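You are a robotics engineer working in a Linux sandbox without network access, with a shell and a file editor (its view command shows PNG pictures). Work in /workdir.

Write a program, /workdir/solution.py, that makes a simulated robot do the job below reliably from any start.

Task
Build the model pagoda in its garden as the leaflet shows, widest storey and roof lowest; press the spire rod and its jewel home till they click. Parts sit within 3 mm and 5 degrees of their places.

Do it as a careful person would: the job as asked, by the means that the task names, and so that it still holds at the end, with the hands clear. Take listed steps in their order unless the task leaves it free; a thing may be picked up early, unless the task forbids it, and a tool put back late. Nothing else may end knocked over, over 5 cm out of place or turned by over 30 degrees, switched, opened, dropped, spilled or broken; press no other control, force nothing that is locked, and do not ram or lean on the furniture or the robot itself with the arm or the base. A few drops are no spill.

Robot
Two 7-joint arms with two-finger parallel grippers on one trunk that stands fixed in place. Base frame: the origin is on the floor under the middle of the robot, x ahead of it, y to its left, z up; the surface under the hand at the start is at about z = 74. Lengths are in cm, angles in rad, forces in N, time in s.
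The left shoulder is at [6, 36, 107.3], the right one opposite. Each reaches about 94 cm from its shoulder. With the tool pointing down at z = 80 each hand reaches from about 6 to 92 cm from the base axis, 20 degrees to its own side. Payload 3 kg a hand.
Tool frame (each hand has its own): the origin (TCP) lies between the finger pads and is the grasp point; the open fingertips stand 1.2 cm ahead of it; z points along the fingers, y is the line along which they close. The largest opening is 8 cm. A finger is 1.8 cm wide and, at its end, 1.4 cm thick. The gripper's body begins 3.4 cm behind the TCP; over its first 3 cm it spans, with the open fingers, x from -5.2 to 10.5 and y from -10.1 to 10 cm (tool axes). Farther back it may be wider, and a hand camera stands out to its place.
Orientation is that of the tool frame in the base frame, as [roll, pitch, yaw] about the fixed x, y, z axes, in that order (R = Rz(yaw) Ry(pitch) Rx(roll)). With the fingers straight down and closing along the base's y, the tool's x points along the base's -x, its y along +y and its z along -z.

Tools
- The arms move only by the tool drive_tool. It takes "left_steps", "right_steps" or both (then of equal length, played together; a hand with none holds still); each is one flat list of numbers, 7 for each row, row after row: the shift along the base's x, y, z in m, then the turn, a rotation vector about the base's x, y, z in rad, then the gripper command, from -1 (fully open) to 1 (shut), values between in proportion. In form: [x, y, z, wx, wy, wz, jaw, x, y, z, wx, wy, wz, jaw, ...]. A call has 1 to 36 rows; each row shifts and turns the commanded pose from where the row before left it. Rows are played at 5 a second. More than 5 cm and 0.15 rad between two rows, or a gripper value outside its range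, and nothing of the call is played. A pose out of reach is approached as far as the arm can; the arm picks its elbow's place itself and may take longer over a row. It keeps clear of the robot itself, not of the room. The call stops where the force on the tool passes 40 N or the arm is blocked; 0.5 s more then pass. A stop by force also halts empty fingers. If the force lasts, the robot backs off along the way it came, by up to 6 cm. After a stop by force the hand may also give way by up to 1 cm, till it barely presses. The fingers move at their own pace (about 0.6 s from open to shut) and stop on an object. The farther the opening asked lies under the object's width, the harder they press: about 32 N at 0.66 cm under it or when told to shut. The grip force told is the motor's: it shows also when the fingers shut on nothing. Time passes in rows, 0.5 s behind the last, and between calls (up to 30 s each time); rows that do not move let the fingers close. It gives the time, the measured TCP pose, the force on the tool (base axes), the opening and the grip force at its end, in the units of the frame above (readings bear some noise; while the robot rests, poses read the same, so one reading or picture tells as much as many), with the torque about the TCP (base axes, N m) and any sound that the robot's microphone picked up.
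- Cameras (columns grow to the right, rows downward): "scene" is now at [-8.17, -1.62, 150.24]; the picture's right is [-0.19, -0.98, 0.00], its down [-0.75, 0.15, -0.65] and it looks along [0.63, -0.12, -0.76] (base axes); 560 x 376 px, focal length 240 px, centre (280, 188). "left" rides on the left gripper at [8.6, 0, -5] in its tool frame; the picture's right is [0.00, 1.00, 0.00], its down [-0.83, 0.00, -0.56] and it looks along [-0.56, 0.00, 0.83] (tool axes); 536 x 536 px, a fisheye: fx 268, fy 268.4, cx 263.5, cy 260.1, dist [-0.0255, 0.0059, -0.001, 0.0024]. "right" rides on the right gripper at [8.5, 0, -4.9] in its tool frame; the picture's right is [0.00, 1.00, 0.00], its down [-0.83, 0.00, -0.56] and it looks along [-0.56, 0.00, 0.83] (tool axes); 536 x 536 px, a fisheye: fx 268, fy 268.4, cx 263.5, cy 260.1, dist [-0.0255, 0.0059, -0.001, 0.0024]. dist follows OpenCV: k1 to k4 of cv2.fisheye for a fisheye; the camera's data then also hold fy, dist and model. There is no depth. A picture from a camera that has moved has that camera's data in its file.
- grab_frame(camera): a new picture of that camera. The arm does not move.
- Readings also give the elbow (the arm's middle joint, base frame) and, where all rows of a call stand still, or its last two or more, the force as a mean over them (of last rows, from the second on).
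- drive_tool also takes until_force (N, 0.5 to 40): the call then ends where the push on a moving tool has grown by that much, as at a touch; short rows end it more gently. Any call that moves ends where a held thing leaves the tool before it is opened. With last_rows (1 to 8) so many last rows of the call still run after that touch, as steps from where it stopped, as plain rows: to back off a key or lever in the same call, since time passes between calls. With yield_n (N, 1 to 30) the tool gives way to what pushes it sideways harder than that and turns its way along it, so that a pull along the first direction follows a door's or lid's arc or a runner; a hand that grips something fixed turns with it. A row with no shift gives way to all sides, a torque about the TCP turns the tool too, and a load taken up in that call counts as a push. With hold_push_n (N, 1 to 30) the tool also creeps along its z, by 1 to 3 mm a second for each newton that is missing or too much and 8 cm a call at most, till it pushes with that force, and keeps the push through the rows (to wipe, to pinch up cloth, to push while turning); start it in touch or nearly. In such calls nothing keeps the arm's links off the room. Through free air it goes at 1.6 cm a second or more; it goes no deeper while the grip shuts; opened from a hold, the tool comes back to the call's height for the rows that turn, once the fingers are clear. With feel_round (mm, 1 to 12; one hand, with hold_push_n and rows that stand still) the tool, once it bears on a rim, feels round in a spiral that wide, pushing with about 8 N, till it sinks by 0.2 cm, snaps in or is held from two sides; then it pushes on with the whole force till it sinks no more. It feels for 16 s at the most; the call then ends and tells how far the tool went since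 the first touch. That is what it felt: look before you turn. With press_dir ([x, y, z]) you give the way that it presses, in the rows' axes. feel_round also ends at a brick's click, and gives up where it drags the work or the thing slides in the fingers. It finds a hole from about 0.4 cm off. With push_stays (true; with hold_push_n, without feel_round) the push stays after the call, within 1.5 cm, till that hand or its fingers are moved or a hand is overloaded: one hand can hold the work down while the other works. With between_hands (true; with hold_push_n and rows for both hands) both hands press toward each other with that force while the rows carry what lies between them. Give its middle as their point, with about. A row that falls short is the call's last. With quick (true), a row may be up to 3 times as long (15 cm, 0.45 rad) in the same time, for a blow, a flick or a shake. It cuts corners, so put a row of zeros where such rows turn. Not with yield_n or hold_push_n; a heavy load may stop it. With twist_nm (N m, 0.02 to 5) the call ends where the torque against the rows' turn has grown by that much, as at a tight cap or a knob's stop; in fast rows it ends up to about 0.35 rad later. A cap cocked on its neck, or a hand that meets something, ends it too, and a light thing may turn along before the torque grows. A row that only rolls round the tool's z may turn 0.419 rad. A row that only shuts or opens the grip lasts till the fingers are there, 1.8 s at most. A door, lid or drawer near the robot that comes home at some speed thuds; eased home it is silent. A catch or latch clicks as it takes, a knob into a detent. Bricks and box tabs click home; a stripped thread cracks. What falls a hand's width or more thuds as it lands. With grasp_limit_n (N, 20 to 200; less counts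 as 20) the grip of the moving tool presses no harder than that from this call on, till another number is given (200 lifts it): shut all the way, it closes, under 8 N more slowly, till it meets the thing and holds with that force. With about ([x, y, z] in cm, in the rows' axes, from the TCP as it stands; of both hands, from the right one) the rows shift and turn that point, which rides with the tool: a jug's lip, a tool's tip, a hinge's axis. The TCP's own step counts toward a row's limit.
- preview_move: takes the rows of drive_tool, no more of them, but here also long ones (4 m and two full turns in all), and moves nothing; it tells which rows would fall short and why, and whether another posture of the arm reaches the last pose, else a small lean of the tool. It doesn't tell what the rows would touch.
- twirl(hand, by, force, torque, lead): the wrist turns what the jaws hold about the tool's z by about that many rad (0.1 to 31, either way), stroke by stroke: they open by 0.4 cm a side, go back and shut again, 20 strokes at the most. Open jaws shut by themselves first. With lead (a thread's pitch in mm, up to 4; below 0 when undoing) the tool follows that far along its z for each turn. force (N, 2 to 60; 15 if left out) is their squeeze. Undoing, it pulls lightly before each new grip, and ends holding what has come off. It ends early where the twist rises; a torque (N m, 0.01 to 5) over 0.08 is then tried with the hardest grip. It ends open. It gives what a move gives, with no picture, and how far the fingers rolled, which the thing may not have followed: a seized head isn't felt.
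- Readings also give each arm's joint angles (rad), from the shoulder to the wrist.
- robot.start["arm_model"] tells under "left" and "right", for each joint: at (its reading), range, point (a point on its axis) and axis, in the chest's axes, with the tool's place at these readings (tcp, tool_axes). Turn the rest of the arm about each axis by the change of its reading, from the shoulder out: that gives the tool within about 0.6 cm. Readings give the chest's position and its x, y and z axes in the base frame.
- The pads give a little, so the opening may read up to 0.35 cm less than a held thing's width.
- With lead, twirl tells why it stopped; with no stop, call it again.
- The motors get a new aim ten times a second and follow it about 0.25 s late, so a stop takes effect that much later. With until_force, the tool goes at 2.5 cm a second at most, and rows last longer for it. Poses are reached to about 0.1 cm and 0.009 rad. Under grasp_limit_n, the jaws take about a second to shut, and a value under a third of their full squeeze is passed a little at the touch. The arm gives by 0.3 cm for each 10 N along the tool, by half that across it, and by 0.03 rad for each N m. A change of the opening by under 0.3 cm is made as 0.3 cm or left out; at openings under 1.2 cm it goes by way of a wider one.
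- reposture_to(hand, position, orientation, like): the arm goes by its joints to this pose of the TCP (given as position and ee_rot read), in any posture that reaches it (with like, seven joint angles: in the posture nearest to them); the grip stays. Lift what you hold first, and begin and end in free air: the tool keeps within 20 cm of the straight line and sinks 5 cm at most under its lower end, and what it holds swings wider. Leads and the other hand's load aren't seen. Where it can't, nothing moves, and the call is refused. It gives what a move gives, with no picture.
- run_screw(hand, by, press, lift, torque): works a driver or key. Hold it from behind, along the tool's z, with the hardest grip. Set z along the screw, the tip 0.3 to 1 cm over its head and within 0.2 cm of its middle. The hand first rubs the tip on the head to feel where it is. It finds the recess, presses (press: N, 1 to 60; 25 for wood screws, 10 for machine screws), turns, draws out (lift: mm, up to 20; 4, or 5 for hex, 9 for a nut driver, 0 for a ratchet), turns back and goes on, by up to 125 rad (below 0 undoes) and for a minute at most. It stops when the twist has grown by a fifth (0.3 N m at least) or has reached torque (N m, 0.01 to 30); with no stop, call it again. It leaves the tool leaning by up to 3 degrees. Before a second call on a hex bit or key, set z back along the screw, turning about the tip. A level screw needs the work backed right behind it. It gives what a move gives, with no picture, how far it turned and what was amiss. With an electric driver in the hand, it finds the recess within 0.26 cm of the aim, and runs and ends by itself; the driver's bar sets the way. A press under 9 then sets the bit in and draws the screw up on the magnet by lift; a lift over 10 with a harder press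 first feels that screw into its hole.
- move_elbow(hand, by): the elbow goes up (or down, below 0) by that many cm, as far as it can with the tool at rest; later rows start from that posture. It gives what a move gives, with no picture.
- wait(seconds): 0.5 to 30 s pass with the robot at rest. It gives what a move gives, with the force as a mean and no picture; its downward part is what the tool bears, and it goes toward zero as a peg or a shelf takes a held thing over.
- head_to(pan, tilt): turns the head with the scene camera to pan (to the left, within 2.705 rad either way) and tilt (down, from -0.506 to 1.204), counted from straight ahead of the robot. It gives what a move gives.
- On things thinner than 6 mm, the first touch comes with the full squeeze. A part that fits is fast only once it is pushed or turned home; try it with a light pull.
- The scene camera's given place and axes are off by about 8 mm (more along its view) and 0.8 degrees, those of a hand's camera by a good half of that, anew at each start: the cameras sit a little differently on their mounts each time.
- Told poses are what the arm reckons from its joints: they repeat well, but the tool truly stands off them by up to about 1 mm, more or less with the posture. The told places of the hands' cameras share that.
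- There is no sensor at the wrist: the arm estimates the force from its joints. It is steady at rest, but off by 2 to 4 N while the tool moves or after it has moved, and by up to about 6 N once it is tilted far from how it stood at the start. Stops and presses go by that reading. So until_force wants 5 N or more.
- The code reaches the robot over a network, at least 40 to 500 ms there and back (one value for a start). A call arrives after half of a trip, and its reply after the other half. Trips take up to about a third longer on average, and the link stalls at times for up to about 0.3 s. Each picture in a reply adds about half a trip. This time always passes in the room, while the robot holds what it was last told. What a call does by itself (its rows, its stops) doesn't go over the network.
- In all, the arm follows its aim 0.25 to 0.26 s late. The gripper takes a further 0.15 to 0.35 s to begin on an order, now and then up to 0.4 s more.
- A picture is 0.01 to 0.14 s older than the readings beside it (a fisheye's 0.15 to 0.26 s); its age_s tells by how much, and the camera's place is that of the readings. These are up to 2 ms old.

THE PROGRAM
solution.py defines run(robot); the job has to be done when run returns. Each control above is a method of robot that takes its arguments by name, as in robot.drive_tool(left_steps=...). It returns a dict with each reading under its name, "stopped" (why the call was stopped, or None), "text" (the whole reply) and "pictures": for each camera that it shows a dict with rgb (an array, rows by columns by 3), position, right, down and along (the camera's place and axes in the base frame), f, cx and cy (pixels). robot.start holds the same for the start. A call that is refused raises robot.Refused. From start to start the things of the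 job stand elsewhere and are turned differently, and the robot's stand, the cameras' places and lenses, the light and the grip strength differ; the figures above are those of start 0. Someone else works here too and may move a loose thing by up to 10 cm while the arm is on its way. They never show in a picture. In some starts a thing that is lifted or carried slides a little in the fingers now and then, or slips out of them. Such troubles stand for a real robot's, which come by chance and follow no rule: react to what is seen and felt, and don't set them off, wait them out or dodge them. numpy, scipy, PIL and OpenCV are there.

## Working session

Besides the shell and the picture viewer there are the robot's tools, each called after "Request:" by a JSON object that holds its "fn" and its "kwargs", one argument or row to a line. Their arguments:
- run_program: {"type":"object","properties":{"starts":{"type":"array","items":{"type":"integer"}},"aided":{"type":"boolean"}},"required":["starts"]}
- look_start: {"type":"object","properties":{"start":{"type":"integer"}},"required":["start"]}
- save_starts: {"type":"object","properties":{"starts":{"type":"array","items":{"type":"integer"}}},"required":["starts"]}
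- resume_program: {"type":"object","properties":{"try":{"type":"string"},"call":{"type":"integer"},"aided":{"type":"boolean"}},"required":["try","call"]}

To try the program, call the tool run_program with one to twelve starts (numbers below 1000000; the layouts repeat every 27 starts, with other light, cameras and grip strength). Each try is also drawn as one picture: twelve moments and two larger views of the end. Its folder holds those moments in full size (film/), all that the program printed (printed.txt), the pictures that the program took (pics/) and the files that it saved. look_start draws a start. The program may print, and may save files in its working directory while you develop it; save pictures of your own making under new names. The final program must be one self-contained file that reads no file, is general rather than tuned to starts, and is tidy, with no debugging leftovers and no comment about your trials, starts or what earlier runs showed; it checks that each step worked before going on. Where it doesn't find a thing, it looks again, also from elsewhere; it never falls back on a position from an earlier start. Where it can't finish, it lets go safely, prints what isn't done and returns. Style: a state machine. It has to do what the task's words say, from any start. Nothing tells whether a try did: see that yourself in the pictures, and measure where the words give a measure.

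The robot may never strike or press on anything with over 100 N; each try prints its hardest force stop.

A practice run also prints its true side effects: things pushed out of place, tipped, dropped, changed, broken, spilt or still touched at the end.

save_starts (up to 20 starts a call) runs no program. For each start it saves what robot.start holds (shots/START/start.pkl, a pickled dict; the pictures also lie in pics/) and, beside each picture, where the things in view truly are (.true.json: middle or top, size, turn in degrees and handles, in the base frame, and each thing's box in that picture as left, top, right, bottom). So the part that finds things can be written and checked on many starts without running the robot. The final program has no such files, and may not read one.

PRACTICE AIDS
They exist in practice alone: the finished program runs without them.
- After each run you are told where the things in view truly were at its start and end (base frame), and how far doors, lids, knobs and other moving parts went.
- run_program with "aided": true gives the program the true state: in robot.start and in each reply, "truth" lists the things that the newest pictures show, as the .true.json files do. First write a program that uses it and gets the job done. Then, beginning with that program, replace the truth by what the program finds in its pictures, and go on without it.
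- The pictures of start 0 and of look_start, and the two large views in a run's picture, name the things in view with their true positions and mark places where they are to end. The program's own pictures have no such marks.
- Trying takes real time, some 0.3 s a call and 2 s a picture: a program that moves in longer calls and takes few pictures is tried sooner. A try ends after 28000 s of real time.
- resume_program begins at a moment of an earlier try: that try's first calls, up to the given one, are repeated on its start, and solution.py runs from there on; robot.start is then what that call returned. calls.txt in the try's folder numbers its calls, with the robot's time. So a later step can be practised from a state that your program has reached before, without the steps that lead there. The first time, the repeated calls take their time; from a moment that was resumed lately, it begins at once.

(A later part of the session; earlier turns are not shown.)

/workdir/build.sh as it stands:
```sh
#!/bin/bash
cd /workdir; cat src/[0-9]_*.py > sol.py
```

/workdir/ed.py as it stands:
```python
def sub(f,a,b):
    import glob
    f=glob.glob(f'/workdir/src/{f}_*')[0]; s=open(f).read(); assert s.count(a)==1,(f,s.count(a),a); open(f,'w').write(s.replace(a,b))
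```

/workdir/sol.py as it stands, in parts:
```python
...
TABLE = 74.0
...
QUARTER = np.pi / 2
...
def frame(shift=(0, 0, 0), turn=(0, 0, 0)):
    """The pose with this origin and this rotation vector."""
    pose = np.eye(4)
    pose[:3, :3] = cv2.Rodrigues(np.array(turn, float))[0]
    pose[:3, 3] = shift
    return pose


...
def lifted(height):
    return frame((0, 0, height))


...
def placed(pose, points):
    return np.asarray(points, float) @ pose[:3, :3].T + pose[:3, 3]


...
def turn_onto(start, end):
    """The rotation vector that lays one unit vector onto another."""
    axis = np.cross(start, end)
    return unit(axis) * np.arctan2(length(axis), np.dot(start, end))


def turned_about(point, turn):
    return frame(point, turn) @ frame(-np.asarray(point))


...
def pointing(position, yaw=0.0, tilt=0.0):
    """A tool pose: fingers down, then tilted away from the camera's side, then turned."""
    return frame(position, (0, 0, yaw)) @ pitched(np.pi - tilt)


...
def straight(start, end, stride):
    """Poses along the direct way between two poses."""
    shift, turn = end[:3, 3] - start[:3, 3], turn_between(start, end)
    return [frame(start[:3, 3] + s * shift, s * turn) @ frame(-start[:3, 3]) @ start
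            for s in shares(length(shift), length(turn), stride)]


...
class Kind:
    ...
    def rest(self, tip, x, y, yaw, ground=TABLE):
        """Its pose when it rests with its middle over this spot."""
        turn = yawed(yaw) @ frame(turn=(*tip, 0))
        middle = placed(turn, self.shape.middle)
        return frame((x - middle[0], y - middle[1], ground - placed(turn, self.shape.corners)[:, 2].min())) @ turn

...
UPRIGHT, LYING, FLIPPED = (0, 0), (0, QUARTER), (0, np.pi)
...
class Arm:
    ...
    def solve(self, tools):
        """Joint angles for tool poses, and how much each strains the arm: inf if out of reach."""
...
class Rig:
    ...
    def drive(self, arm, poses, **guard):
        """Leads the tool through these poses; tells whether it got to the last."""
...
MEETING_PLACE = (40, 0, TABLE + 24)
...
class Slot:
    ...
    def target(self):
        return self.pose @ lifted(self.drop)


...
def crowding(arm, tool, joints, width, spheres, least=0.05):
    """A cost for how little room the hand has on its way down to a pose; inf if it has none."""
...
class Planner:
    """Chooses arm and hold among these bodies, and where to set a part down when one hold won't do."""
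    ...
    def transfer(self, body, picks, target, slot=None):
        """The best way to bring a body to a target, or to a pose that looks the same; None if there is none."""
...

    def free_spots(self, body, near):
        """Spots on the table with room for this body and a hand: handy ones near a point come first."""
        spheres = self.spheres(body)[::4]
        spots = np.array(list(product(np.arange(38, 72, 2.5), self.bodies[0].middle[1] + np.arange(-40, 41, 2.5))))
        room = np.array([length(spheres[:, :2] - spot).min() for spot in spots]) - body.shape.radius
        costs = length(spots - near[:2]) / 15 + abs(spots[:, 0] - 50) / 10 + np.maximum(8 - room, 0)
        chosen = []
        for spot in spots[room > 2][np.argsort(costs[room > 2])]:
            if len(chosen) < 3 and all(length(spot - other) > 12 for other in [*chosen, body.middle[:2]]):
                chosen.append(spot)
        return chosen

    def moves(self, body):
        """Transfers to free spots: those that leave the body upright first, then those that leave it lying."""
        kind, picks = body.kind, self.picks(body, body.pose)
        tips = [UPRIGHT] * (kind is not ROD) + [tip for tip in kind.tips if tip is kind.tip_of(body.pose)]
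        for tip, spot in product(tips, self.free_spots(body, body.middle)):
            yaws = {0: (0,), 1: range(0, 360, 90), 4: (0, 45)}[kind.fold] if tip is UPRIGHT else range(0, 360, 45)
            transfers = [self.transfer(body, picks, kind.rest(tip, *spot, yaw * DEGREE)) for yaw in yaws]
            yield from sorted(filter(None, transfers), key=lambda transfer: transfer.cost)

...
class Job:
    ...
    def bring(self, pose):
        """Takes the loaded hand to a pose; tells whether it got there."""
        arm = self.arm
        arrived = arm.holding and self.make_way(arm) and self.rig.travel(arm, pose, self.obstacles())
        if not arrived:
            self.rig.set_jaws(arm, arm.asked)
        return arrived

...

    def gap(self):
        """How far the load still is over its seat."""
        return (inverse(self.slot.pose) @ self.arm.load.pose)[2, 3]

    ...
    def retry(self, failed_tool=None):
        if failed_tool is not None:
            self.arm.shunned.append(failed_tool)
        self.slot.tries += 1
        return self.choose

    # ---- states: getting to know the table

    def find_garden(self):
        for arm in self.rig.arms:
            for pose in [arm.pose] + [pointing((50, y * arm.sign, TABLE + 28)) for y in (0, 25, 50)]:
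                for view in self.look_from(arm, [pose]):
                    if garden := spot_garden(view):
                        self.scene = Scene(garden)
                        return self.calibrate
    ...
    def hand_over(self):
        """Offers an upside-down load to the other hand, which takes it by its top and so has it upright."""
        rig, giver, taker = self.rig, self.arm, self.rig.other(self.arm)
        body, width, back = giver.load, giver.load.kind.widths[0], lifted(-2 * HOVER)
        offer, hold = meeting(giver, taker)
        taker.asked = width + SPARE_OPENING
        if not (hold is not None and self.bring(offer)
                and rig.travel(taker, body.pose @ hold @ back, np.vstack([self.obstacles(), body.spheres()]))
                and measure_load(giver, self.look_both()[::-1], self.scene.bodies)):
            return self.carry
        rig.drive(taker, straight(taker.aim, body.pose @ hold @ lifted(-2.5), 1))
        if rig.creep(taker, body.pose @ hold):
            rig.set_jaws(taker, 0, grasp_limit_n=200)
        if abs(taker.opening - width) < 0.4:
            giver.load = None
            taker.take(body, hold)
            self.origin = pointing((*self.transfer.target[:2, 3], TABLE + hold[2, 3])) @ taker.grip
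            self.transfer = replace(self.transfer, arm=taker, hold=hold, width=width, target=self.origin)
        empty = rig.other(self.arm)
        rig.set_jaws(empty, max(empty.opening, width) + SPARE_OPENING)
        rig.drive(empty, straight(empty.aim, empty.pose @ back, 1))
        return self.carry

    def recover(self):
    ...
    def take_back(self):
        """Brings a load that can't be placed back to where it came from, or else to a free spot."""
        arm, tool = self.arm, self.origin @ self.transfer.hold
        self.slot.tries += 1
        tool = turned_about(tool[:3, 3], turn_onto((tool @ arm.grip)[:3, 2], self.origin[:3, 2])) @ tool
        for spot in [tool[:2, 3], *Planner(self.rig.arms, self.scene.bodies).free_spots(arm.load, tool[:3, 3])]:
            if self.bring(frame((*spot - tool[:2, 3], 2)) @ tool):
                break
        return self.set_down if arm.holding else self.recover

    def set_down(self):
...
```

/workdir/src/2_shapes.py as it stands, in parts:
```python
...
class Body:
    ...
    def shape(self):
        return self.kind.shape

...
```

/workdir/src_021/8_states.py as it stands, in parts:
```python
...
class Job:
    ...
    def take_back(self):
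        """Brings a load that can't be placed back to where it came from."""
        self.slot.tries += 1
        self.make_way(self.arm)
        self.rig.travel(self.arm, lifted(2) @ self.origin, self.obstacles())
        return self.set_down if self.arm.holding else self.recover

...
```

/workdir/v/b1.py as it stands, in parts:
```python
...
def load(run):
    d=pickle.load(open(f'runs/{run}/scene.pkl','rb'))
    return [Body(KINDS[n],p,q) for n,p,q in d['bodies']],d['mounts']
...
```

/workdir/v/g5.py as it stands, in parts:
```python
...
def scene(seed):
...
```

```bash
cd /workdir && cat src/5_scene.py
```

```text
# ---------------------------------------------------------------- what is on the table

LEVEL = np.eye(3)[:2]


def patches(mask):
    """The pixels of each connected patch of a mask, the largest first."""
    count, numbers, stats, _ = cv2.connectedComponentsWithStats(mask.astype(np.uint8))
    found = []
    for number in 1 + np.argsort(-stats[1:, cv2.CC_STAT_AREA])[:40]:
        left, top, wide, high, _ = stats[number]
        found.append(np.argwhere(numbers[top:top + high, left:left + wide] == number)[:, ::-1] + (left, top))
    return found


def spots_at(view, pixels, height):
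    """Where the rays through these pixels come down to this height."""
    rays = view.lens.rays[view.index(pixels)] @ view.pose[:3, :3].T
    return view.eye + rays * ((view.eye[2] - height) / np.maximum(-rays[..., 2], 0.05))[..., None]


def spot_garden(view):
    """The garden as one picture shows it, or None."""
    lawns = [patch for patch in patches(view.labels == GREEN)[:2] if len(patch) > 1500]
    poses = []
    for lawn, ground in product(lawns, TABLE + np.linspace(-1.5, 1.5, 11)):
        (x, y), _, angle = cv2.minAreaRect(np.float32(spots_at(view, lawn, ground + LAWN)[:, :2]))
        poses += [frame((x, y, ground)) @ yawed(angle * DEGREE + side * QUARTER) for side in range(4)]
    matches = search(GARDEN, poses, grid(LEVEL, 1.2, 0.12), [view], [])[:4]
    for garden in matches:
        fit([Freedom([garden], frame(garden.middle), (1, 1, 1, 0.02, 0.02, 0.05))], [view], [], (5, 4, 3, 2, 2))
        garden.quality = in_work_area(garden.middle) * agreement(garden, [view], [])
    return max((garden for garden in matches if garden.quality > 0.5), key=lambda match: match.quality, default=None)


def calibrate(arm, garden, sightings):
    """Fits the arm's camera mount, so that views from all sides agree on where the garden is."""
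    views = [view for view, _ in sightings]
    garden.pose = frame((*garden.pose[:2, 3], TABLE)) @ yawed(yaw_of(garden.pose))
    for view, seen in sightings:
        drift = inverse(view.told @ arm.mount) @ garden.pose @ inverse(seen.pose) @ view.pose
        view.drift = np.r_[drift[:3, 3], turn_between(np.eye(4), drift)]
    for reaches in (3, 2), (4, 3, 2, 2, 1.5):
        fit([Freedom([garden], garden.pose, (2, 2, 0.015, 0.001, 0.001, 0.05))], views, [], reaches, arm)
        for view in views:
            view.drift = np.zeros(6)


def spot_leaflet(views, garden):
    """The leaflet, found by its green plan of the garden, or None."""
    plan = placed(pitched(0.6), (0, -15, 5))
    matches = []
    for view in views:
        for patch in patches(view.labels == GREEN)[:6]:
            spot = spots_at(view, patch.mean(0), TABLE + plan[2])
            if len(patch) > 150 and spot[0] > garden.middle[0] + 15 and length(spot - view.eye) < 45:
                poses = [frame(spot) @ yawed(yaw * DEGREE) @ frame(-plan) for yaw in range(-15, 16, 3)]
                matches += search(LEAFLET, poses, grid(LEVEL, 3, 0.25), [view], [])[:1]
    matches = sorted(matches, key=lambda match: -match.quality)[:3]
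    for leaflet in matches:
        near = views_of(placed(leaflet.pose, plan), views, [], 4)
        fit([Freedom([leaflet], leaflet.pose, (1, 1, 0.2, 0.005, 0.05, 0.1))], near, [], (5, 4, 3, 2))
        leaflet.quality = agreement(leaflet, near, [])
    return max((match for match in matches if match.quality > 0.3), key=lambda match: match.quality, default=None)


CLUES = {WOOD: [RACK, *ROOFS[:4]], RED: STOREYS, GREEN: [TREE], GOLD: [TOP_ROOF, ROD, DOME, RINGS, JEWEL],
         STONE: [LANTERN, STAIR]}
LEAST_AREA = {WOOD: 3, RED: 2, GREEN: 2.5, GOLD: 0.7, STONE: 2.5}
# The known surfaces against which a patch of each colour stands out.
BACKDROPS = {WOOD: (GREEN, SLATE, STONE), STONE: (GREEN, WOOD)} | dict.fromkeys((RED, GREEN, GOLD), (GREEN, SLATE, STONE, WOOD))
PLAUSIBLE, CONVINCING = 0.45, 0.56


@dataclass(eq=False)
class Clue:
    """A patch of colour that no known thing explains."""
    view: View
    colour: int
    pixels: np.ndarray

    def __post_init__(self):
        self.centre = self.pixels.mean(0)
        self.spot = spots_at(self.view, self.centre, TABLE + (4 if self.colour == GREEN else 1.5))
        self.distance = length(self.spot - self.view.eye)
        self.area = len(self.pixels) * (self.distance / self.view.lens.focal[0]) ** 2
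        self.rank = self.distance - 3 * np.sqrt(self.area)

    def covered_by(self, body):
        if length(self.spot - body.middle) > 25:
            return np.zeros(len(self.pixels), bool)
        return grown(expected_colours(self.view, [body]) != PLAIN, 7)[self.view.index(self.pixels)]


def grown(mask, size):
    return cv2.dilate(np.uint8(mask), np.ones((size, size))) > 0


def expected_colours(view, bodies):
    """The colour that the foremost of these bodies gives each pixel; PLAIN where there is none."""
    depths, colours = np.full(view.labels.shape, np.inf), np.full(view.labels.shape, PLAIN, np.uint8)
    for body in bodies:
        pixels, points, tints = view.render(body, 3)
        depth = length(points - view.eye)
        front = depth < depths[view.index(pixels)]
        index = view.index(pixels[front])
        depths[index], colours[index] = depth[front], UNSEEN if body.kind is LEAFLET else tints[front]
    return cv2.dilate(colours, np.ones((3, 3)))


def clues_in(view, colours, bodies):
    expected, light = expected_colours(view, [*bodies, *view.hands]), np.log(view.smoothed()[..., 1])
    for colour in colours:
        mask = view.labels == colour
        if colour == GREEN and (expected == GREEN).any():
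            # The tree is darker than the lawn.
            mask &= ~grown(expected == GREEN, 7) | (light < np.median(light[expected == GREEN]) - 0.45)
        if colour == STONE:
            # On the table, stone has to be told from shadow by its grain.
            grain = cv2.GaussianBlur(abs(light - cv2.GaussianBlur(light, (0, 0), 2.2)), (0, 0), 2) > 0.016
            mask &= grain & ~grown(expected != PLAIN, 15)
            mask |= np.isin(view.labels, (PLAIN, STONE, SLATE)) & ~grown(expected == PLAIN, 7)
        mask &= ~grown(~np.isin(expected, (PLAIN, *BACKDROPS[colour])), 7)
        mask = cv2.morphologyEx(np.uint8(mask), cv2.MORPH_OPEN, np.ones((4, 4) if colour in (WOOD, STONE) else (2, 2)))
        for patch in patches(cv2.morphologyEx(mask, cv2.MORPH_CLOSE, np.ones((5, 5)))):
            yield Clue(view, colour, patch)


def views_of(point, views, others, most=3):
    """The nearest views that show this point."""
    views = sorted(views, key=lambda view: length(view.eye - point))
    return [view for view in views if not view.hidden(point[None], others)[0]][:most]


def guesses(kind, clue, others, fallen):
    """Groups of resting poses that would put a thing of this kind under the clue."""
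    grounds = [TABLE]
    for body in others:
        if body.kind in (GARDEN, RACK) and kind.shape.radius < 6:
            top = TABLE + (LAWN if body.kind is GARDEN else body.shape.high[2])
            local = placed(inverse(body.pose), spots_at(clue.view, clue.centre, top + 1))
            if (abs(local[:2]) < body.shape.high[:2] + 2).all():
                grounds.append(top)
    for tip, ground in product((UPRIGHT, *kind.tips, *kind.tumbles * fallen), grounds):
        if kind is ROD and tip is UPRIGHT:
            if ground == TABLE:
                continue
            ground -= 1.1
        if kind in STOREYS and tip is FLIPPED:
            continue
        period, reach = 2 * np.pi, kind.shape.radius
        if tip in (UPRIGHT, FLIPPED):
            period, reach = period / kind.fold if kind.fold else 0.01, length(kind.shape.high[:2])
        height = placed(kind.rest(tip, 0, 0, 0, ground), kind.shape.middle)[2] + (kind in ROOFS)
        x, y, _ = spots_at(clue.view, clue.centre, height)
        yield [kind.rest(tip, x, y, yaw, ground) for yaw in np.arange(0, period, np.clip(0.5 / reach, 0.03, 0.3))]


def suspects(colour, handled):
    """The kinds that may show this colour; the top roof shows wood only when it has fallen upside down."""
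    return CLUES[colour] + [TOP_ROOF] * (colour == WOOD and TOP_ROOF in handled)


def identify(clue, views, others, handled):
    """The thing that best explains a clue, or None."""
    views = [clue.view] + [view for view in views_of(clue.spot, views, []) if view is not clue.view][:2]
    spread = np.ptp(spots_at(clue.view, clue.pixels, TABLE + 1.5)[:, :2], axis=0).max()
    taken = np.array([other.middle for other in others if other.kind in PARTS] + [(0, 0, 0)])
    best, best_merit = None, 0
    for kind in suspects(clue.colour, handled):
        if clue.colour == WOOD and (kind is RACK) != (clue.area > 45):
            continue
        reach = np.clip(spread / 2 - 0.5 * kind.shape.radius, 0.9, 3.5)
        reach += kind is RACK or clue.colour == STONE or kind is TOP_ROOF and kind in handled
        for poses in guesses(kind, clue, others, kind in handled):
            shifts = grid(LEVEL, reach, 0.2)
            shifts = shifts[length(placed(poses[0], kind.shape.middle) + shifts[:, None] - taken).min(1) > 1.5]
            if len(shifts):
                body = best_fit(search(kind, poses, shifts, views[:2], others)[:8 if kind is TREE else 2], views, others)
                covered = clue.covered_by(body).mean()
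                merit = body.quality * (0.6 + 0.4 * covered)
                if merit > best_merit and covered > 0.25 and length(body.middle - taken).min() > 1.3:
                    best, best_merit = body, merit
    return best


def attitudes(kind, step):
    """Poses, about this angle apart, in which the kind may lean on other things."""
    steepest = 0.9 if kind in ROOFS else QUARTER if kind in (*STOREYS, ROD, RINGS) else np.pi
    swings = grid(LEVEL, steepest, step)
    spins = np.arange(0, 2 * np.pi / kind.fold, step) if kind.fold and kind is not TREE else [0]
    poses = [frame(turn=swing) @ yawed(spin) for swing in swings[length(swings) < steepest + step / 2] for spin in spins]
    return poses + [pose @ pitched(np.pi) for pose in poses if kind in ROOFS]


def meeting_point(clues):
    """The point in space at which the views' clues agree best."""
    views = list(dict.fromkeys(clue.view for clue in clues))
    points = np.vstack([spots_at(clue.view, clue.centre, TABLE + np.arange(0.4, 28, 0.2)) for clue in clues])
    misses = [np.min([length(view.project(points) - clue.centre) for clue in clues if clue.view is view], 0) for view in views]
    return points[(sum(misses) - 1e3 * (points[:, 2] < min(view.eye[2] for view in views) - 6)).argmin()]


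def spot_stray(kind, point, views, others):
    """The best fit of a thing of this kind, in any attitude, whose telling colour shows about this point."""
    def free(body):
        return Freedom([body], frame(body.middle), (0.5, 0.5, 0.5, 0.15, 0.15, 0.15))

    def anchored(pose):
        topmost = np.array([0, 0, kind.shape.high[2] - 0.4 if pose[2, 2] > 0 else 0.2])
        return frame(point) @ pose @ frame(-(topmost if kind in ROOFS else kind.shape.middle))

    step = np.clip(1 / kind.shape.radius, 0.17, 0.36)
    cube = np.array(list(product(range(-4, 5), repeat=3)))
    matches = search(kind, list(map(anchored, attitudes(kind, step))),
                     cube * np.clip(kind.shape.radius / 12, 0.15, 0.3), views, others)[:8]
    poses = [turned_about(match.middle, turn * step / 2.5) @ match.pose for match in matches
             for turn in cube[abs(cube).max(1) < 2]]
    body = best_fit(search(kind, poses, cube * 0.08, views, others)[:12], views, others, free)
    downhill = np.arctan2(-body.pose[2, 1], -body.pose[2, 0])
    body.pose = alike(kind, body.pose, body.pose @ yawed(downhill))
    return body


def upside_down(storey, views, others):
    """Whether a storey's dark doors reach to what its pose takes for the top, instead of to its floor."""
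    half, contrasts = storey.shape.high[0], [0]
    spots = np.array([placed(storey.pose @ yawed(k * QUARTER), [(half, side * half, z) for z in (1.9, 0.3)])
                      for k, side in product(range(4), (0.12, -0.12))])
    for view in views:
        pixels = view.project(spots)
        shown = ~view.hidden(spots.reshape(-1, 3), [storey, *others]).reshape(-1, 2).any(1)
        light = np.log(view.image[view.index(pixels)][..., 0] + 4.0)
        contrasts += list(np.diff(light)[shown & (length(pixels[:, 0] - pixels[:, 1]) > 8), 0])
    return np.mean(contrasts) > 0.1


def overlap(one, other):
    """Whether the core of one body would lie well inside the other."""
    core = placed(inverse(other.pose) @ one.pose, (one.shape.skin + one.shape.middle) / 2)
    top = np.minimum(other.shape.high, (99, 99, LAWN if other.kind is GARDEN else 99))
    return other.kind is not LEAFLET and ((core > other.shape.low) & (core < top)).all(1).mean() > 0.3


class Scene:
    """What is known of the things in the room."""

    def __init__(self, garden):
        self.garden, garden.built = garden, True
        self.bodies = [garden]
        self.middle = garden.middle[:2]
        self.handled = set()     # kinds that may have tumbled

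    def on_table(self, spot):
        return (abs(spot[:2] - self.middle - (1.5, 0)) < (36, 62)).all()

    def add(self, body):
        """Takes in a body unless a likelier one fills its place; tells whether it did."""
        rivals = [other for other in self.bodies if overlap(body, other) or body.kind is other.kind is RACK]
        if any(rival.built or rival.quality > body.quality for rival in rivals):
            return False
        self.bodies = [other for other in self.bodies if other not in rivals] + [body]
        return True

    def all_of(self, kind):
        return [body for body in self.bodies if body.kind is kind]

    def lacks(self, colour):
        return any(len(self.all_of(kind)) < kind.count for kind in suspects(colour, self.handled))

    def missing(self):
        return [kind for kind in PARTS if len(self.all_of(kind)) < kind.count]

    def doubtful(self):
        """Loose things of which there seem to be too many, while their like is missing."""
        kinds = [kind for colour in CLUES if self.lacks(colour) for kind in CLUES[colour]]
        return sorted((body for body in self.bodies if body.kind in kinds and not body.built
                       and len(self.all_of(body.kind)) > body.kind.count), key=lambda body: body.quality)

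    def forget(self, body):
        self.bodies = [other for other in self.bodies if other is not body]

    def update(self, views):
        self.review(views)
        self.discover(views, 35)

    def model(self):
        """The garden and all that is built on it, free to move a little as one."""
        built = [body for body in self.bodies if body.built]
        level = levelled(self.garden.pose) @ inverse(self.garden.pose)
        for body in built:
            body.pose = level @ body.pose
        return Freedom(built, frame(built[-1].middle), (0.5, 0.5, 0.2, 0.002, 0.002, 0.03))

    def play(self):
        """The play in each joint of the pagoda, from the top down."""
        pagoda = [body for body in self.bodies if body.built and body.kind not in (GARDEN, TREE, STAIR, LANTERN)]
        gives = [0.01 if body.kind is ROD else 1e-4 for body in pagoda]
        return [Freedom(pagoda[i:], pagoda[i].pose, (0.025, 0.025, 0.01, give, give, 0.004))
                for i, give in enumerate(gives)][::-1]

    def move_model(self, move):
        for body in self.bodies:
            if body.built:
                body.pose = move @ body.pose

    def model_fit(self, guesses, views):
        """Tries fits from these guesses of how the model has moved; gives the best one's support and move."""
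        built, start, outcomes = self.model().bodies, self.garden.pose, []
        for guess in guesses:
            self.move_model(guess)
            fit([self.model()], views, self.bodies, (6, 5, 4, 3, 2))
            move = self.garden.pose @ inverse(start)
            outcomes.append((evidence(built, views, self.bodies)[0] - 0.02 * bool(outcomes), move))
            self.move_model(inverse(move))
        return max(outcomes, key=lambda outcome: outcome[0])

    def register(self, views):
        """Finds the model in each view, and shifts the views till they agree on it; tells whether any shows it."""
        guesses = [np.eye(4), *map(frame, circle(0.35, 0, 6))]
        fits = [(view, *self.model_fit(guesses, [view])) for view in views]
        moves = [(view, move) for view, support, move in fits if support > PLAUSIBLE]
        for view, move in moves:
            view.told = moves[0][1] @ inverse(move) @ view.told
            view.pose = view.told @ view.arm.mount
        if moves:
            self.move_model(moves[0][1])
        return bool(moves)

    def locate_model(self, views):
        """Fits the model to the views, wherever near by it may have been pushed; tells whether they show it."""
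        if self.register(views):
            return True
        poses = [self.garden.pose @ yawed(yaw * DEGREE) for yaw in range(-30, 31, 2)]
        matches = search(GARDEN, poses, grid(LEVEL, 11, 0.2), views, [])[:3]
        support, move = self.model_fit([match.pose @ inverse(self.garden.pose) for match in matches], views)
        if support > 0.35:
            self.move_model(move)
        return self.register(views)

    def telling(self, clue, reach):
        return (self.lacks(clue.colour) and clue.distance < reach and self.on_table(clue.spot)
                and LEAST_AREA[clue.colour] < clue.area < 200)

    def clues_to(self, kind, views, reach=32):
        """The clues in these views that may stem from a missing thing of this kind, the likeliest first."""
        colours = [colour for colour in CLUES if kind in suspects(colour, self.handled)]
        clues = [clue for view in views for clue in clues_in(view, colours, self.bodies) if self.telling(clue, reach)]
        return sorted(clues, key=lambda clue: clue.rank)

    def discover_stray(self, kind, near, views):
        """Adds a missing thing that leans or lies on others, about this point, if the views agree on it."""
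        clues = [clue for clue in self.clues_to(kind, views, 45) if length(clue.spot - near) < 0.6 * clue.distance]
        if len({clue.view for clue in clues}) > 1:
            body = spot_stray(kind, meeting_point(clues), views, self.bodies)
            self.bodies += [body] * bool(body.quality > CONVINCING)

    def discover(self, views, reach=42):
        """Adds the missing things that these views show."""
        for colours in (WOOD,), (RED, GREEN, GOLD), (STONE,):
            colours = [colour for colour in colours if self.lacks(colour)]
            clues = [clue for view in views if colours for clue in clues_in(view, colours, self.bodies)]
            while clues := [clue for clue in clues if self.telling(clue, reach)]:
                clue = min(clues, key=lambda clue: clue.rank)
                body = identify(clue, views, self.bodies, self.handled)
                if body and body.quality > CONVINCING and self.add(body):
                    rests = [(each, each.pixels[~each.covered_by(body)]) for each in clues]
                    clues = [Clue(each.view, each.colour, rest) for each, rest in rests
                             if 0.25 * len(each.pixels) < len(rest) <= len(each.pixels) - (each is clue)]
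                else:
                    clues.remove(clue)

    def review(self, views, reach=24):
        """Corrects the loose things that these views show well, and forgets those that are gone."""
        for body in [body for body in self.bodies if not (body.kind is LEAFLET or body.built or body.held)]:
            others = [other for other in self.bodies if other is not body]
            skin = placed(body.pose, body.shape.skin)
            near = [view for view in views
                    if length(view.eye - body.middle) < reach and view.hidden(skin, others).mean() < 0.4]
            if near:
                poses = [turned_about(body.middle, (0, 0, yaw)) @ body.pose for yaw in (0, -0.12, 0.12)]
                matches = search(body.kind, poses, grid(LEVEL, 0.6, 0.1), near, others)[:1]
                match = best_fit([Body(body.kind, body.pose), *matches], near, others)
                body.pose, body.quality = match.pose, match.quality
                if body.quality < PLAUSIBLE and evidence([body], near, others)[1] < 0.75:
                    self.forget(body)
                elif body.kind in self.handled.intersection(STOREYS) and upside_down(body, near, others):
                    body.pose = body.pose @ frame((0, 0, STOREY_HEIGHT), (np.pi, 0, 0))

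    def spheres(self, without=()):
        return np.vstack([body.spheres() for body in self.bodies if body not in without and not body.held])
```

```bash
cd /workdir && cat flip_test.py devrun.py ed.py; cat brief2.py | head -60
```

```text
"""dev only: flips parts on purpose, then lets the program right them"""
import devrun,sol
from sol import *
from devrun import log
def main(robot,kinds):
    todo=list(kinds); phase=[0]
    def truth(job):
        k=todo[0]; t=(job.rig.robot.grab_frame(camera=job.arm.side).get('truth') or [])
        log('   TRUTH',[(x['centre'],x['tilt']) for x in t if all(w in x['name'].split() for w in k.name.split())],'believed',[(b.middle.round(1).tolist(),round(lean(b.pose)/DEGREE)) for b in job.scene.all_of(k)])
    def hook(job,name):
        if name=='choose':
            if phase[0]: truth(job)
            if phase[0]>=2 and (all(lean(b.pose)<0.3 for b in job.scene.all_of(todo[0])) or phase[0]>4):
                todo.pop(0); phase[0]=0
            if not todo: return job.finish
            k=todo[0]; job.slot=[s for s in job.slots if s.kind is k][0]; pl=Planner(job.rig.arms,job.scene.bodies)
            if not job.scene.all_of(k): phase[0]+=1; return job.search
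            b=job.scene.all_of(k)[0]
            job.transfer=next(pl.moves(b),None) if phase[0]==0 else pl.plan(job.slot)
            if job.transfer is None or job.transfer.slot: log('NO PLAN'); todo.pop(0); phase[0]=0; return job.choose if todo else job.finish
            phase[0]+=1 if phase[0] else 0.5
            return job.approach
        if name=='carry' and phase[0]==0.5:
            phase[0]=1; arm=job.arm; h=arm.load.shape.high[2]
            if arm.load.kind in ROOFS:
                b=arm.load; k=b.kind; pf=lifted(PLUG_LENGTH)@pitched(np.pi); ml=sol.measure_load
                ml(arm,[job.rig.look(arm)],job.scene.bodies)
                b.kind=PLUGS[k]; arm.grip=arm.grip@pf; b.pose=arm.pose@arm.grip; sol.measure_load=lambda *a:True
                job.hand_over(); sol.measure_load=ml; arm=job.arm
                b.kind=k; arm.grip=arm.grip@inverse(pf); b.pose=arm.pose@arm.grip
                t=job.transfer.target@inverse(pf)
                if k is TOP_ROOF: t=turned_about(t[:3,3],(0,0,0.5))@t; t=turned_about(t[:3,3],t[:3,1]*0.6)@t
                job.transfer.target=lifted(TABLE-placed(t,k.shape.corners)[:,2].min())@t
                return job.carry
            arm.grip=arm.grip@frame((0,0,h),(np.pi,0,0)); arm.load.pose=arm.pose@arm.grip
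            return job.hand_over
    devrun.main(robot,hook=hook)
"""dev only: runs the state machine with logs, checkpoints and sheets"""
import pickle,time,os,sys,io,traceback,json
import sol,dbg
from sol import *
from rec import Recorder
KINDS={k.name:k for k in PARTS+[GARDEN,RACK,LEAFLET]}
class P(pickle.Pickler):
    def persistent_id(s,o):
        if isinstance(o,Kind) and o.name in KINDS: return ('kind',o.name)
        if isinstance(o,Lens): return ('lens',o.side)
        if type(o).__name__ in('Recorder','Player','Traced'): return ('robot',0)
        if isinstance(o,View): return ('view',0)
def load_job(path,robot):
    lenses=pickle.load(open(os.path.dirname(path)+'/lenses.pkl','rb'))
    class U(pickle.Unpickler):
        def persistent_load(s,p):
            if p[0]=='lens':
                l=Lens({**lenses[p[1]],'rgb':np.zeros((536,536,3))}); l.side=p[1]; return l
            return KINDS[p[1]] if p[0]=='kind' else robot if p[0]=='robot' else None
    job,name,n=U(open(path,'rb')).load()
    for a in job.rig.arms: a.__dict__.setdefault('park_joints',a.solve(a.park[None])[0][0]); a.__dict__.setdefault('squeeze',30)
    job.scene.__dict__.setdefault('handled',set())
    return job,name,n,lenses
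def log(*a):
    with open('trace.txt','a') as f: print(*a,file=f)
def f2(v,n=2): return ' '.join(f'{x:.{n}f}' for x in np.ravel(v))
def off(m): return f2(m[:3,3])+' / '+f2(turn_between(np.eye(4),m)/DEGREE,1)
def main(robot,resume=None,stop=None,hook=None):
    robot=Recorder(robot)
    if resume:
        job,name,robot.n,lenses=load_job(resume,robot); state=getattr(job,name); open('resumed','w')
    else:
        job=Job(robot); state=job.find_garden
        lenses={a.side:{k:v for k,v in robot.start['pictures'][a.side].items() if k!='rgb'} for a in job.rig.arms}
        for a in job.rig.arms: a.lens.side=a.side
    pickle.dump(lenses,open('lenses.pkl','wb'))
    import devhooks; devhooks.install(job,robot,log)
    t0=time.time()
    while state:
        name=state.__name__
        if name not in('find_garden','calibrate','survey'): P(open(f'job_{robot.n}_{name}.pkl','wb')).dump((job,name,robot.n))
        log(f'[{robot.n}] t{robot.last.get("t",0):.0f} cpu{time.process_time():.0f} {name}',devhooks.describe(job,name))
        if stop and stop(job,name): break
        try: state=(hook and hook(job,name)) or state()
        except Exception:
            log(traceback.format_exc()); print('CRASH',traceback.format_exc()[-400:]); break
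    print('built',sum(bool(s.body) for s in job.slots),'tries',''.join(str(min(9,int(s.tries))) for s in job.slots),f'cpu {time.process_time():.0f} real {time.time()-t0:.0f}')
def sub(f,a,b):
    import glob
    f=glob.glob(f'/workdir/src/{f}_*')[0]; s=open(f).read(); assert s.count(a)==1,(f,s.count(a),a); open(f,'w').write(s.replace(a,b))
import sys,re,subprocess
t=subprocess.run(['python3','brief.py']+sys.argv[1:],capture_output=True,text=True).stdout
t=re.sub(r'( TF)+',' TF',t); t=re.sub(r' az\S+ r\S+ d\S+ t\S+','',t); t=re.sub(r" missing \[(.*?)\]",lambda m:'('+m.group(1).replace("'",'')+')',t)
t=re.sub(r'( TF)? !stopped in row \d+ \(\w+ hand\): the held thing left the tool.{0,32}?(?= [A-Z]{3}|\n)',' LOST',t)
t=re.sub(r'(( S-?[\d.]+)+ BACK_OFF@\d+ ){3,}',lambda m:f' BACK_OFFx{m.group(0).count("BACK")}',t)
t=re.sub(r'( TF)(?= STRAY| SEARCH)','',t)
print('\n'.join(l[:520] for l in t.split('\n')))
```

```bash
cd /workdir && cp -r src src_037 && python3 - <<'EOF'
from ed import sub
sub(8,'''        arm, tool = self.arm, self.origin @ self.transfer.hold
        self.slot.tries += 1
        tool = turned_about(tool[:3, 3], turn_onto((tool @ arm.grip)[:3, 2], self.origin[:3, 2])) @ tool
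        for spot in [tool[:2, 3], *Planner(self.rig.arms, self.scene.bodies).free_spots(arm.load, tool[:3, 3])]:
            if self.bring(frame((*spot - tool[:2, 3], 2)) @ tool):
                break
        return self.set_down if arm.holding else self.recover
''','''        self.slot.tries += 1
        return self.set_down if self.bring(lifted(2) @ self.at_origin()) else self.put_aside

    def put_aside(self):
        """Brings the load over any free spot that the arm can get to."""
        arm = self.arm
        for tool in Planner(self.rig.arms, self.scene.bodies).berths(arm, self.at_origin(), self.transfer.width):
            if not arm.holding or self.bring(lifted(2) @ tool):
                break
        return self.set_down if arm.holding else self.recover
''')
sub(8,'back to where it came from, or else to a free spot."""','back to where it came from."""')
sub(8,'''    def gap(self):''','''    def at_origin(self):
        """The tool pose that holds the load where and as it lay."""
        tool = self.origin @ self.transfer.hold
        return turned_about(tool[:3, 3], turn_onto((tool @ self.arm.grip)[:3, 2], self.origin[:3, 2])) @ tool

    def gap(self):''')
sub(8,'''            self.origin = pointing((*self.transfer.target[:2, 3], TABLE + hold[2, 3])) @ taker.grip
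            self.transfer = replace(self.transfer, arm=taker, hold=hold, width=width, target=self.origin)
''','''            self.origin = lifted(TABLE)
            self.transfer = replace(self.transfer, arm=taker, hold=hold, width=width)
''')
sub(8,'''        rig.drive(empty, straight(empty.aim, empty.pose @ back, 1))
        return self.carry
''','''        rig.drive(empty, straight(empty.aim, empty.pose @ back, 1))
        return self.put_aside if empty is giver else self.carry
''')
sub(6,'''    def free_spots(self, body, near):''','''    def free_spots(self, body, near, most=3):''')
sub(6,"if len(chosen) < 3 and","if len(chosen) < most and")
sub(6,'''    def moves(self, body):''','''    def berths(self, arm, tool, width):
        """Tool poses, as high and as tilted as this one, in which an arm may set its load down; the best first."""
        middle, spheres = placed(tool @ arm.grip, arm.load.shape.middle), self.spheres(arm.load, arm)
        spots = self.free_spots(arm.load, np.array([50, self.bodies[0].middle[1] + 25 * arm.sign]), 8)
        tools = np.array([tool] + [frame((*spot, middle[2]), (0, 0, turn * QUARTER / 2)) @ frame(-middle) @ tool
                                   for spot, turn in product(spots, range(8))])[1:]
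        costs = np.array([strain + crowding(arm, berth, joints, width, spheres) if np.isfinite(strain) else np.inf
                          for berth, joints, strain in zip(tools, *arm.solve(tools))])
        return tools[np.argsort(costs, kind="stable")][:np.isfinite(costs).sum()]

    def moves(self, body):''')
EOF
grep -n "def rest" -A14 src/2_shapes.py; grep -n "class Kind" -A40 src/2_shapes.py | head -120
```

```text
284:    def rest(self, tip, x, y, yaw, ground=TABLE):
285-        """Its pose when it rests with its middle over this spot."""
286-        turn = yawed(yaw) @ frame(turn=(*tip, 0))
287-        middle = placed(turn, self.shape.middle)
288-        return frame((x - middle[0], y - middle[1], ground - placed(turn, self.shape.corners)[:, 2].min())) @ turn
289-
290-    @property
291-    def sides(self):
292-        """From how many sides it can be gripped."""
293-        return 4 if self.fold and self is not TREE else 24
294-
295-
296-UPRIGHT, LYING, FLIPPED = (0, 0), (0, QUARTER), (0, np.pi)
297-SIZES = ("widest", "wide", "middling", "narrow", "narrowest")
298-HALVES = (2.9, 2.65, 2.4, 2.15, 1.9)
265:class Kind:
266-    """A kind of thing, the ways it can rest, and where fingers may take it."""
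267-    name: str
268-    shape: Shape
269-    colour: int
270-    fold: int                # how many turns about its axis look alike; 0 if it is round
271-    widths: tuple = ()       # width between the pads, closing along its y and, if it differs, along its x
272-    floors: tuple = ()       # the height on it down to which the fingers reach, likewise
273-    shifts: tuple = (0,)     # how far off its axis the pads may lie
274-    tips: tuple = ()         # the turns about its x and y, from upright, in which it may lie
275-    tumbles: tuple = ()      # those in which it lies only after a fall
276-    count: int = 1
277-    most_skew: float = 0.2   # by how much the pads may miss its widest place
278-    most_tilt: float = 2.0   # how far the fingers may lean from its axis
279-
280-    def tip_of(self, pose):
281-        """In which of its ways it rests at this pose."""
282-        return min((UPRIGHT, *self.tips, *self.tumbles), key=lambda tip: lean(pose @ inverse(frame(turn=(*tip, 0)))))
283-
284-    def rest(self, tip, x, y, yaw, ground=TABLE):
285-        """Its pose when it rests with its middle over this spot."""
286-        turn = yawed(yaw) @ frame(turn=(*tip, 0))
287-        middle = placed(turn, self.shape.middle)
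288-        return frame((x - middle[0], y - middle[1], ground - placed(turn, self.shape.corners)[:, 2].min())) @ turn
289-
290-    @property
291-    def sides(self):
292-        """From how many sides it can be gripped."""
293-        return 4 if self.fold and self is not TREE else 24
294-
295-
296-UPRIGHT, LYING, FLIPPED = (0, 0), (0, QUARTER), (0, np.pi)
297-SIZES = ("widest", "wide", "middling", "narrow", "narrowest")
298-HALVES = (2.9, 2.65, 2.4, 2.15, 1.9)
299-GARDEN = Kind("garden", garden_shape(), GREEN, 1)
300-RACK = Kind("rack", rack_shape(), WOOD, 2)
301-LEAFLET = Kind("leaflet", leaflet_shape(), GREEN, 1)
302-STOREYS = [Kind(size + " storey", storey_shape(half), RED, 4, (2 * half,), (0.55,), (0, half - 0.9),
303-                tumbles=(LYING, FLIPPED)) for size, half in zip(SIZES, HALVES)]
304-ROOFS = [Kind(size + " roof", roof_shape(half + 2.82, half - 0.435, False), SLATE, 4, (2 * half - 1.37,), (1.92,),
305-              tumbles=(FLIPPED,)) for size, half in zip(SIZES, HALVES[:4])]
```

```bash
cd /workdir && python3 - <<'EOF'
from ed import sub
sub(8,"self.origin = lifted(TABLE)","self.origin = body.kind.rest(UPRIGHT, *MEETING_PLACE[:2], 0)")
sub(6,'''        tools = np.array([tool] + [frame((*spot, middle[2]), (0, 0, turn * QUARTER / 2)) @ frame(-middle) @ tool
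                                   for spot, turn in product(spots, range(8))])[1:]
''','''        tools = np.reshape([frame((*spot, middle[2]), (0, 0, turn * QUARTER / 2)) @ frame(-middle) @ tool
                            for spot, turn in product(spots, range(8))], (-1, 4, 4))
''')
EOF
./build.sh; ls runs | tail -20; grep -n "rod" runs/036_start61/trace.txt | head -40
```

```text
033_start14
033_start15
033_start8
033_start9
034_start9
035_start12
036_start54
036_start55
036_start56
036_start57
036_start58
036_start59
036_start60
036_start61
036_start62
036_start63
036_start64
036_start65
037_start8
037_start9
215:[562] t1019 cpu181 approach === rod l c0.3 w0.6 t8/8 y157/-180 at 78.4 0.7 77.8
237:[619] t1121 cpu210 search missing ['rod']
240:   STRAY@632 rod 77 2 79 -> 77.5 1.9 77.8 29d q0.82
242:[632] t1140 cpu219 approach === rod l c0.4 w0.6 t1/30 y-46/180 at 77.5 1.9 77.8
```

```bash
cd /workdir && cat devhooks.py; cat replay.py; cat v/h5.py
```

```text
import sol,dbg,cv2
from sol import *
def f2(v,n=2): return ' '.join(f'{x:.{n}f}' for x in np.ravel(v))
def off(m): return f2(m[:3,3])+' / '+f2(turn_between(np.eye(4),m)/DEGREE,1)
MISS=[]
def tilt(t): return np.arccos(np.clip(-t[2,2],-1,1))/DEGREE
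def describe(job,name):
    tr=job.transfer
    if name=='approach':
        pick,place=tr.body.pose@tr.hold,tr.target@tr.hold
        return f'=== {"" if tr.slot else "VIA "}{tr.body.kind.name} {tr.arm.side[0]} c{tr.cost:.1f} w{tr.width:.1f} t{tilt(pick):.0f}/{tilt(place):.0f} y{swing_and_yaw(pick)[1]/DEGREE:.0f}/{swing_and_yaw(place)[1]/DEGREE:.0f} at {f2(tr.body.middle,1)}'
    if name=='grasp': return f'q{tr.body.quality:.2f} at {f2(tr.body.middle)}'
    if name=='carry': return f'open {tr.arm.opening} F{tr.arm.squeeze} spin{tr.arm.spin_support:.2f} yaw{yaw_of(tr.body.pose)/DEGREE:.0f}'
    if name=='search': return 'missing '+str([k.name for k in job.scene.missing()])
    if name=='align' and not job.looks and not job.pecks:
        o=job.rig.other(tr.arm); d=placed(o.pose,CAMERA)-placed(job.slot.pose,(0,0,job.slot.depth))
        return f'observer az{np.arctan2(d[1],d[0])/DEGREE:.0f} rise{np.arcsin(d[2]/length(d))/DEGREE:.0f} d{length(d):.0f} t{tilt(o.pose):.0f}'
    if name=='choose' and MISS: return MISS.pop()
    return ''
def install(job,robot,log):
    def joint(arm,scene,views,orig=sol.measure_joint):
        slot=job.slot; orig(arm,scene,views); garden,bodies=scene.garden,scene.bodies
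        L=arm.load; rel=inverse(alike(L.kind,slot.pose,L.pose))@L.pose
        log(f'   [{robot.n}] joint {off(rel)} grip {off(job.transfer.hold@arm.grip)} q{agreement(L,views,bodies):.2f} base q{agreement(slot.base.body,views,bodies):.2f} drift {f2((inverse(views[1].told@views[1].arm.mount)@views[1].pose)[:3,3])} garden {f2(garden.pose[:3,3])}')
        crop=[L,Body(L.kind,slot.pose)]
        dbg.sheet([dbg.draw(v,[L]+[b for b in bodies if b.built],bodies,380,crop,f'{robot.n} {L.kind.name}',pad=22) for v in views],f'j_{robot.n}.png',2)
    sol.measure_joint=joint
    def seating(body,slot,scene,views,orig=sol.measure_seating):
        m=orig(body,slot,scene,views); MISS.append(f'miss {f2(m[:3,3])} {lean(m)/DEGREE:.0f}d ax {f2((body.pose-slot.place)[:2,3])} q{body.quality:.2f}')
        if body.quality<0.45 or length(m[:3,3])>0.2: dbg.sheet([dbg.draw(v,[body]+[b for b in scene.bodies if b.built],scene.bodies,380,[body,Body(body.kind,slot.pose)],f'{robot.n} seat',pad=22) for v in views],f'j_{robot.n}.png',2)
        return m
    sol.measure_seating=seating
    def creep(rig,arm,goal,stride=0.45,force=8,orig=Rig.creep):
        ok=orig(rig,arm,goal,stride,force); r=robot.last
        if stride<0.3 or not ok:
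            rel=off(inverse(alike(arm.load.kind,job.slot.pose,arm.load.pose))@arm.load.pose) if arm.load and job.transfer.slot else 'miss '+f2(arm.pose[:3,3]-goal[:3,3])
            log(f'   [{robot.n}] creep {"ok" if ok else "STOP"} {rel} F {f2(r[arm.side+"_force"],1)} T {f2(r[arm.side+"_wrist_torque"])} {r.get("heard") or ""} {"" if ok else "" if "as much as was asked" in str(r["stopped"]) else str(r["stopped"])[:110]}')
        return ok
    Rig.creep=creep
    def stray(kind,point,views,others,orig=sol.spot_stray):
        b=orig(kind,point,views,others); log(f'   STRAY@{robot.n} {kind.name} {f2(point,0)} -> {f2(b.middle,1)} {lean(b.pose)/DEGREE:.0f}d q{b.quality:.2f}')
        dbg.sheet([dbg.draw(v,[b],others,380,[b],f'{robot.n} stray',pad=22) for v in views[:2]],f'j_{robot.n}.png',2); return b
    sol.spot_stray=stray
    def travel(rig,arm,goal,spheres,orig=Rig.travel):
        n=robot.n; ok=orig(rig,arm,goal,spheres)
        if not ok: log(f'   [{robot.n}] travel failed {arm.side} calls {robot.n-n} {f2(goal[:3,3],0)} {robot.last.get("stopped") if robot.n-n>1 else ""}')
        return ok
    Rig.travel=travel
    def knocked(slot,views,bodies,orig=sol.knocked_out):
        k=orig(slot,views,bodies); o=[b for b in bodies if b is not slot.body]; near=views_of(slot.body.middle,views,o,2)
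        b=best_fit([Body(slot.kind,slot.body.pose)],near,o,loosely)
        log(f'   INSPECT {slot.kind.name} n{len(near)} q{b.quality:.2f} {lean(b.pose)/DEGREE:.1f}d {length(b.middle-slot.body.middle):.2f}',k and f'KNOCKED {f2(k.middle-slot.body.middle)} {lean(k.pose)/DEGREE:.0f}d q{k.quality:.2f}' or ''); return k
    sol.knocked_out=knocked
"""dev only: a job from a checkpoint, fed from the log"""
import glob,os,sys
from dbg import *
import rec,devrun
from devhooks import off,f2
LOGS={}
def at(run,n,name='*'):
    if run not in LOGS: LOGS.clear(); LOGS[run]=rec.Player(run)
    p=LOGS[run]
    job,name,n,_=devrun.load_job(glob.glob(f'/workdir/runs/{run}/job_{n}_{name}.pkl')[0],p)
    first=min(int(os.path.basename(f).split('_')[1]) for f in glob.glob(f'/workdir/runs/{run}/job_*.pkl'))
    p.base=first if p.log[1][0]!='grab_frame' or first!=65 and os.path.exists(f'/workdir/runs/{run}/resumed') else 0
    p.base=first if os.path.exists(f'/workdir/runs/{run}/resumed') else 0
    p.n=n-p.base
    return job,p
def skip_to(job,p,n):
    """feeds the readings up to call n"""
    while p.n+p.base<n:
        p.n+=1; r=p.log[p.n][2]
        if isinstance(r,dict) and 'left_position' in r: job.rig.read(r)
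def checkpoints(run,name): return sorted(int(os.path.basename(f).split('_')[1]) for f in glob.glob(f'/workdir/runs/{run}/job_*_{name}.pkl'))
"""run first last x,y,z kindname: clues and identification on recorded search views"""
from replay import *
sys.path.insert(0,'v'); from show import view_at
from b2 import describe
run,a,b=sys.argv[1],int(sys.argv[2]),int(sys.argv[3]); T=np.array(sys.argv[4].split(','),float); kind=devrun.KINDS[sys.argv[5]]
p=at(run,checkpoints(run,'*')[0])[1]; views=[]
for n in range(a,b):
    if p.log[n][0]=='grab_frame':
        job,v=view_at(run,n)
        if length(v.eye-T)<30 and not v.hidden(T[None],[])[0]: views.append(v); v.n=n
job,_=view_at(run,views[0].n); sc=job.scene; ims=[]
print([v.n for v in views],[k.name for k in sc.missing()])
for v in views[:4]:
    print(v.n,[(f2(c.spot[:2],0),round(c.area,1)) for c in sc.clues_to(kind,[v])])
base=list(sc.bodies)
for k in range(0,min(len(views)-2,4),3):
    vs=views[k:k+3]; t=time.time(); sc.bodies=list(base); sc.discover(vs,35); how='rest'
    if kind in sc.missing(): sc.discover_stray(kind,T,vs); how='stray'
    new=[x for x in sc.bodies if x not in base]
    for b in new:
        print(how,b.kind.name,f2(b.middle,1),round(lean(b.pose)/DEGREE),round(b.quality,2),f'{time.time()-t:.0f}s')
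        ims+=[draw(v,[b],sc.bodies,380,[b],pad=22) for v in vs[:2]]
        tr=Planner(job.rig.arms,sc.bodies).plan(job.slot); print('  ',tr and describe(tr))
    if not new: print('none',f'{time.time()-t:.0f}s')
if ims: sheet(ims[:4],'v/a.png',4)
```

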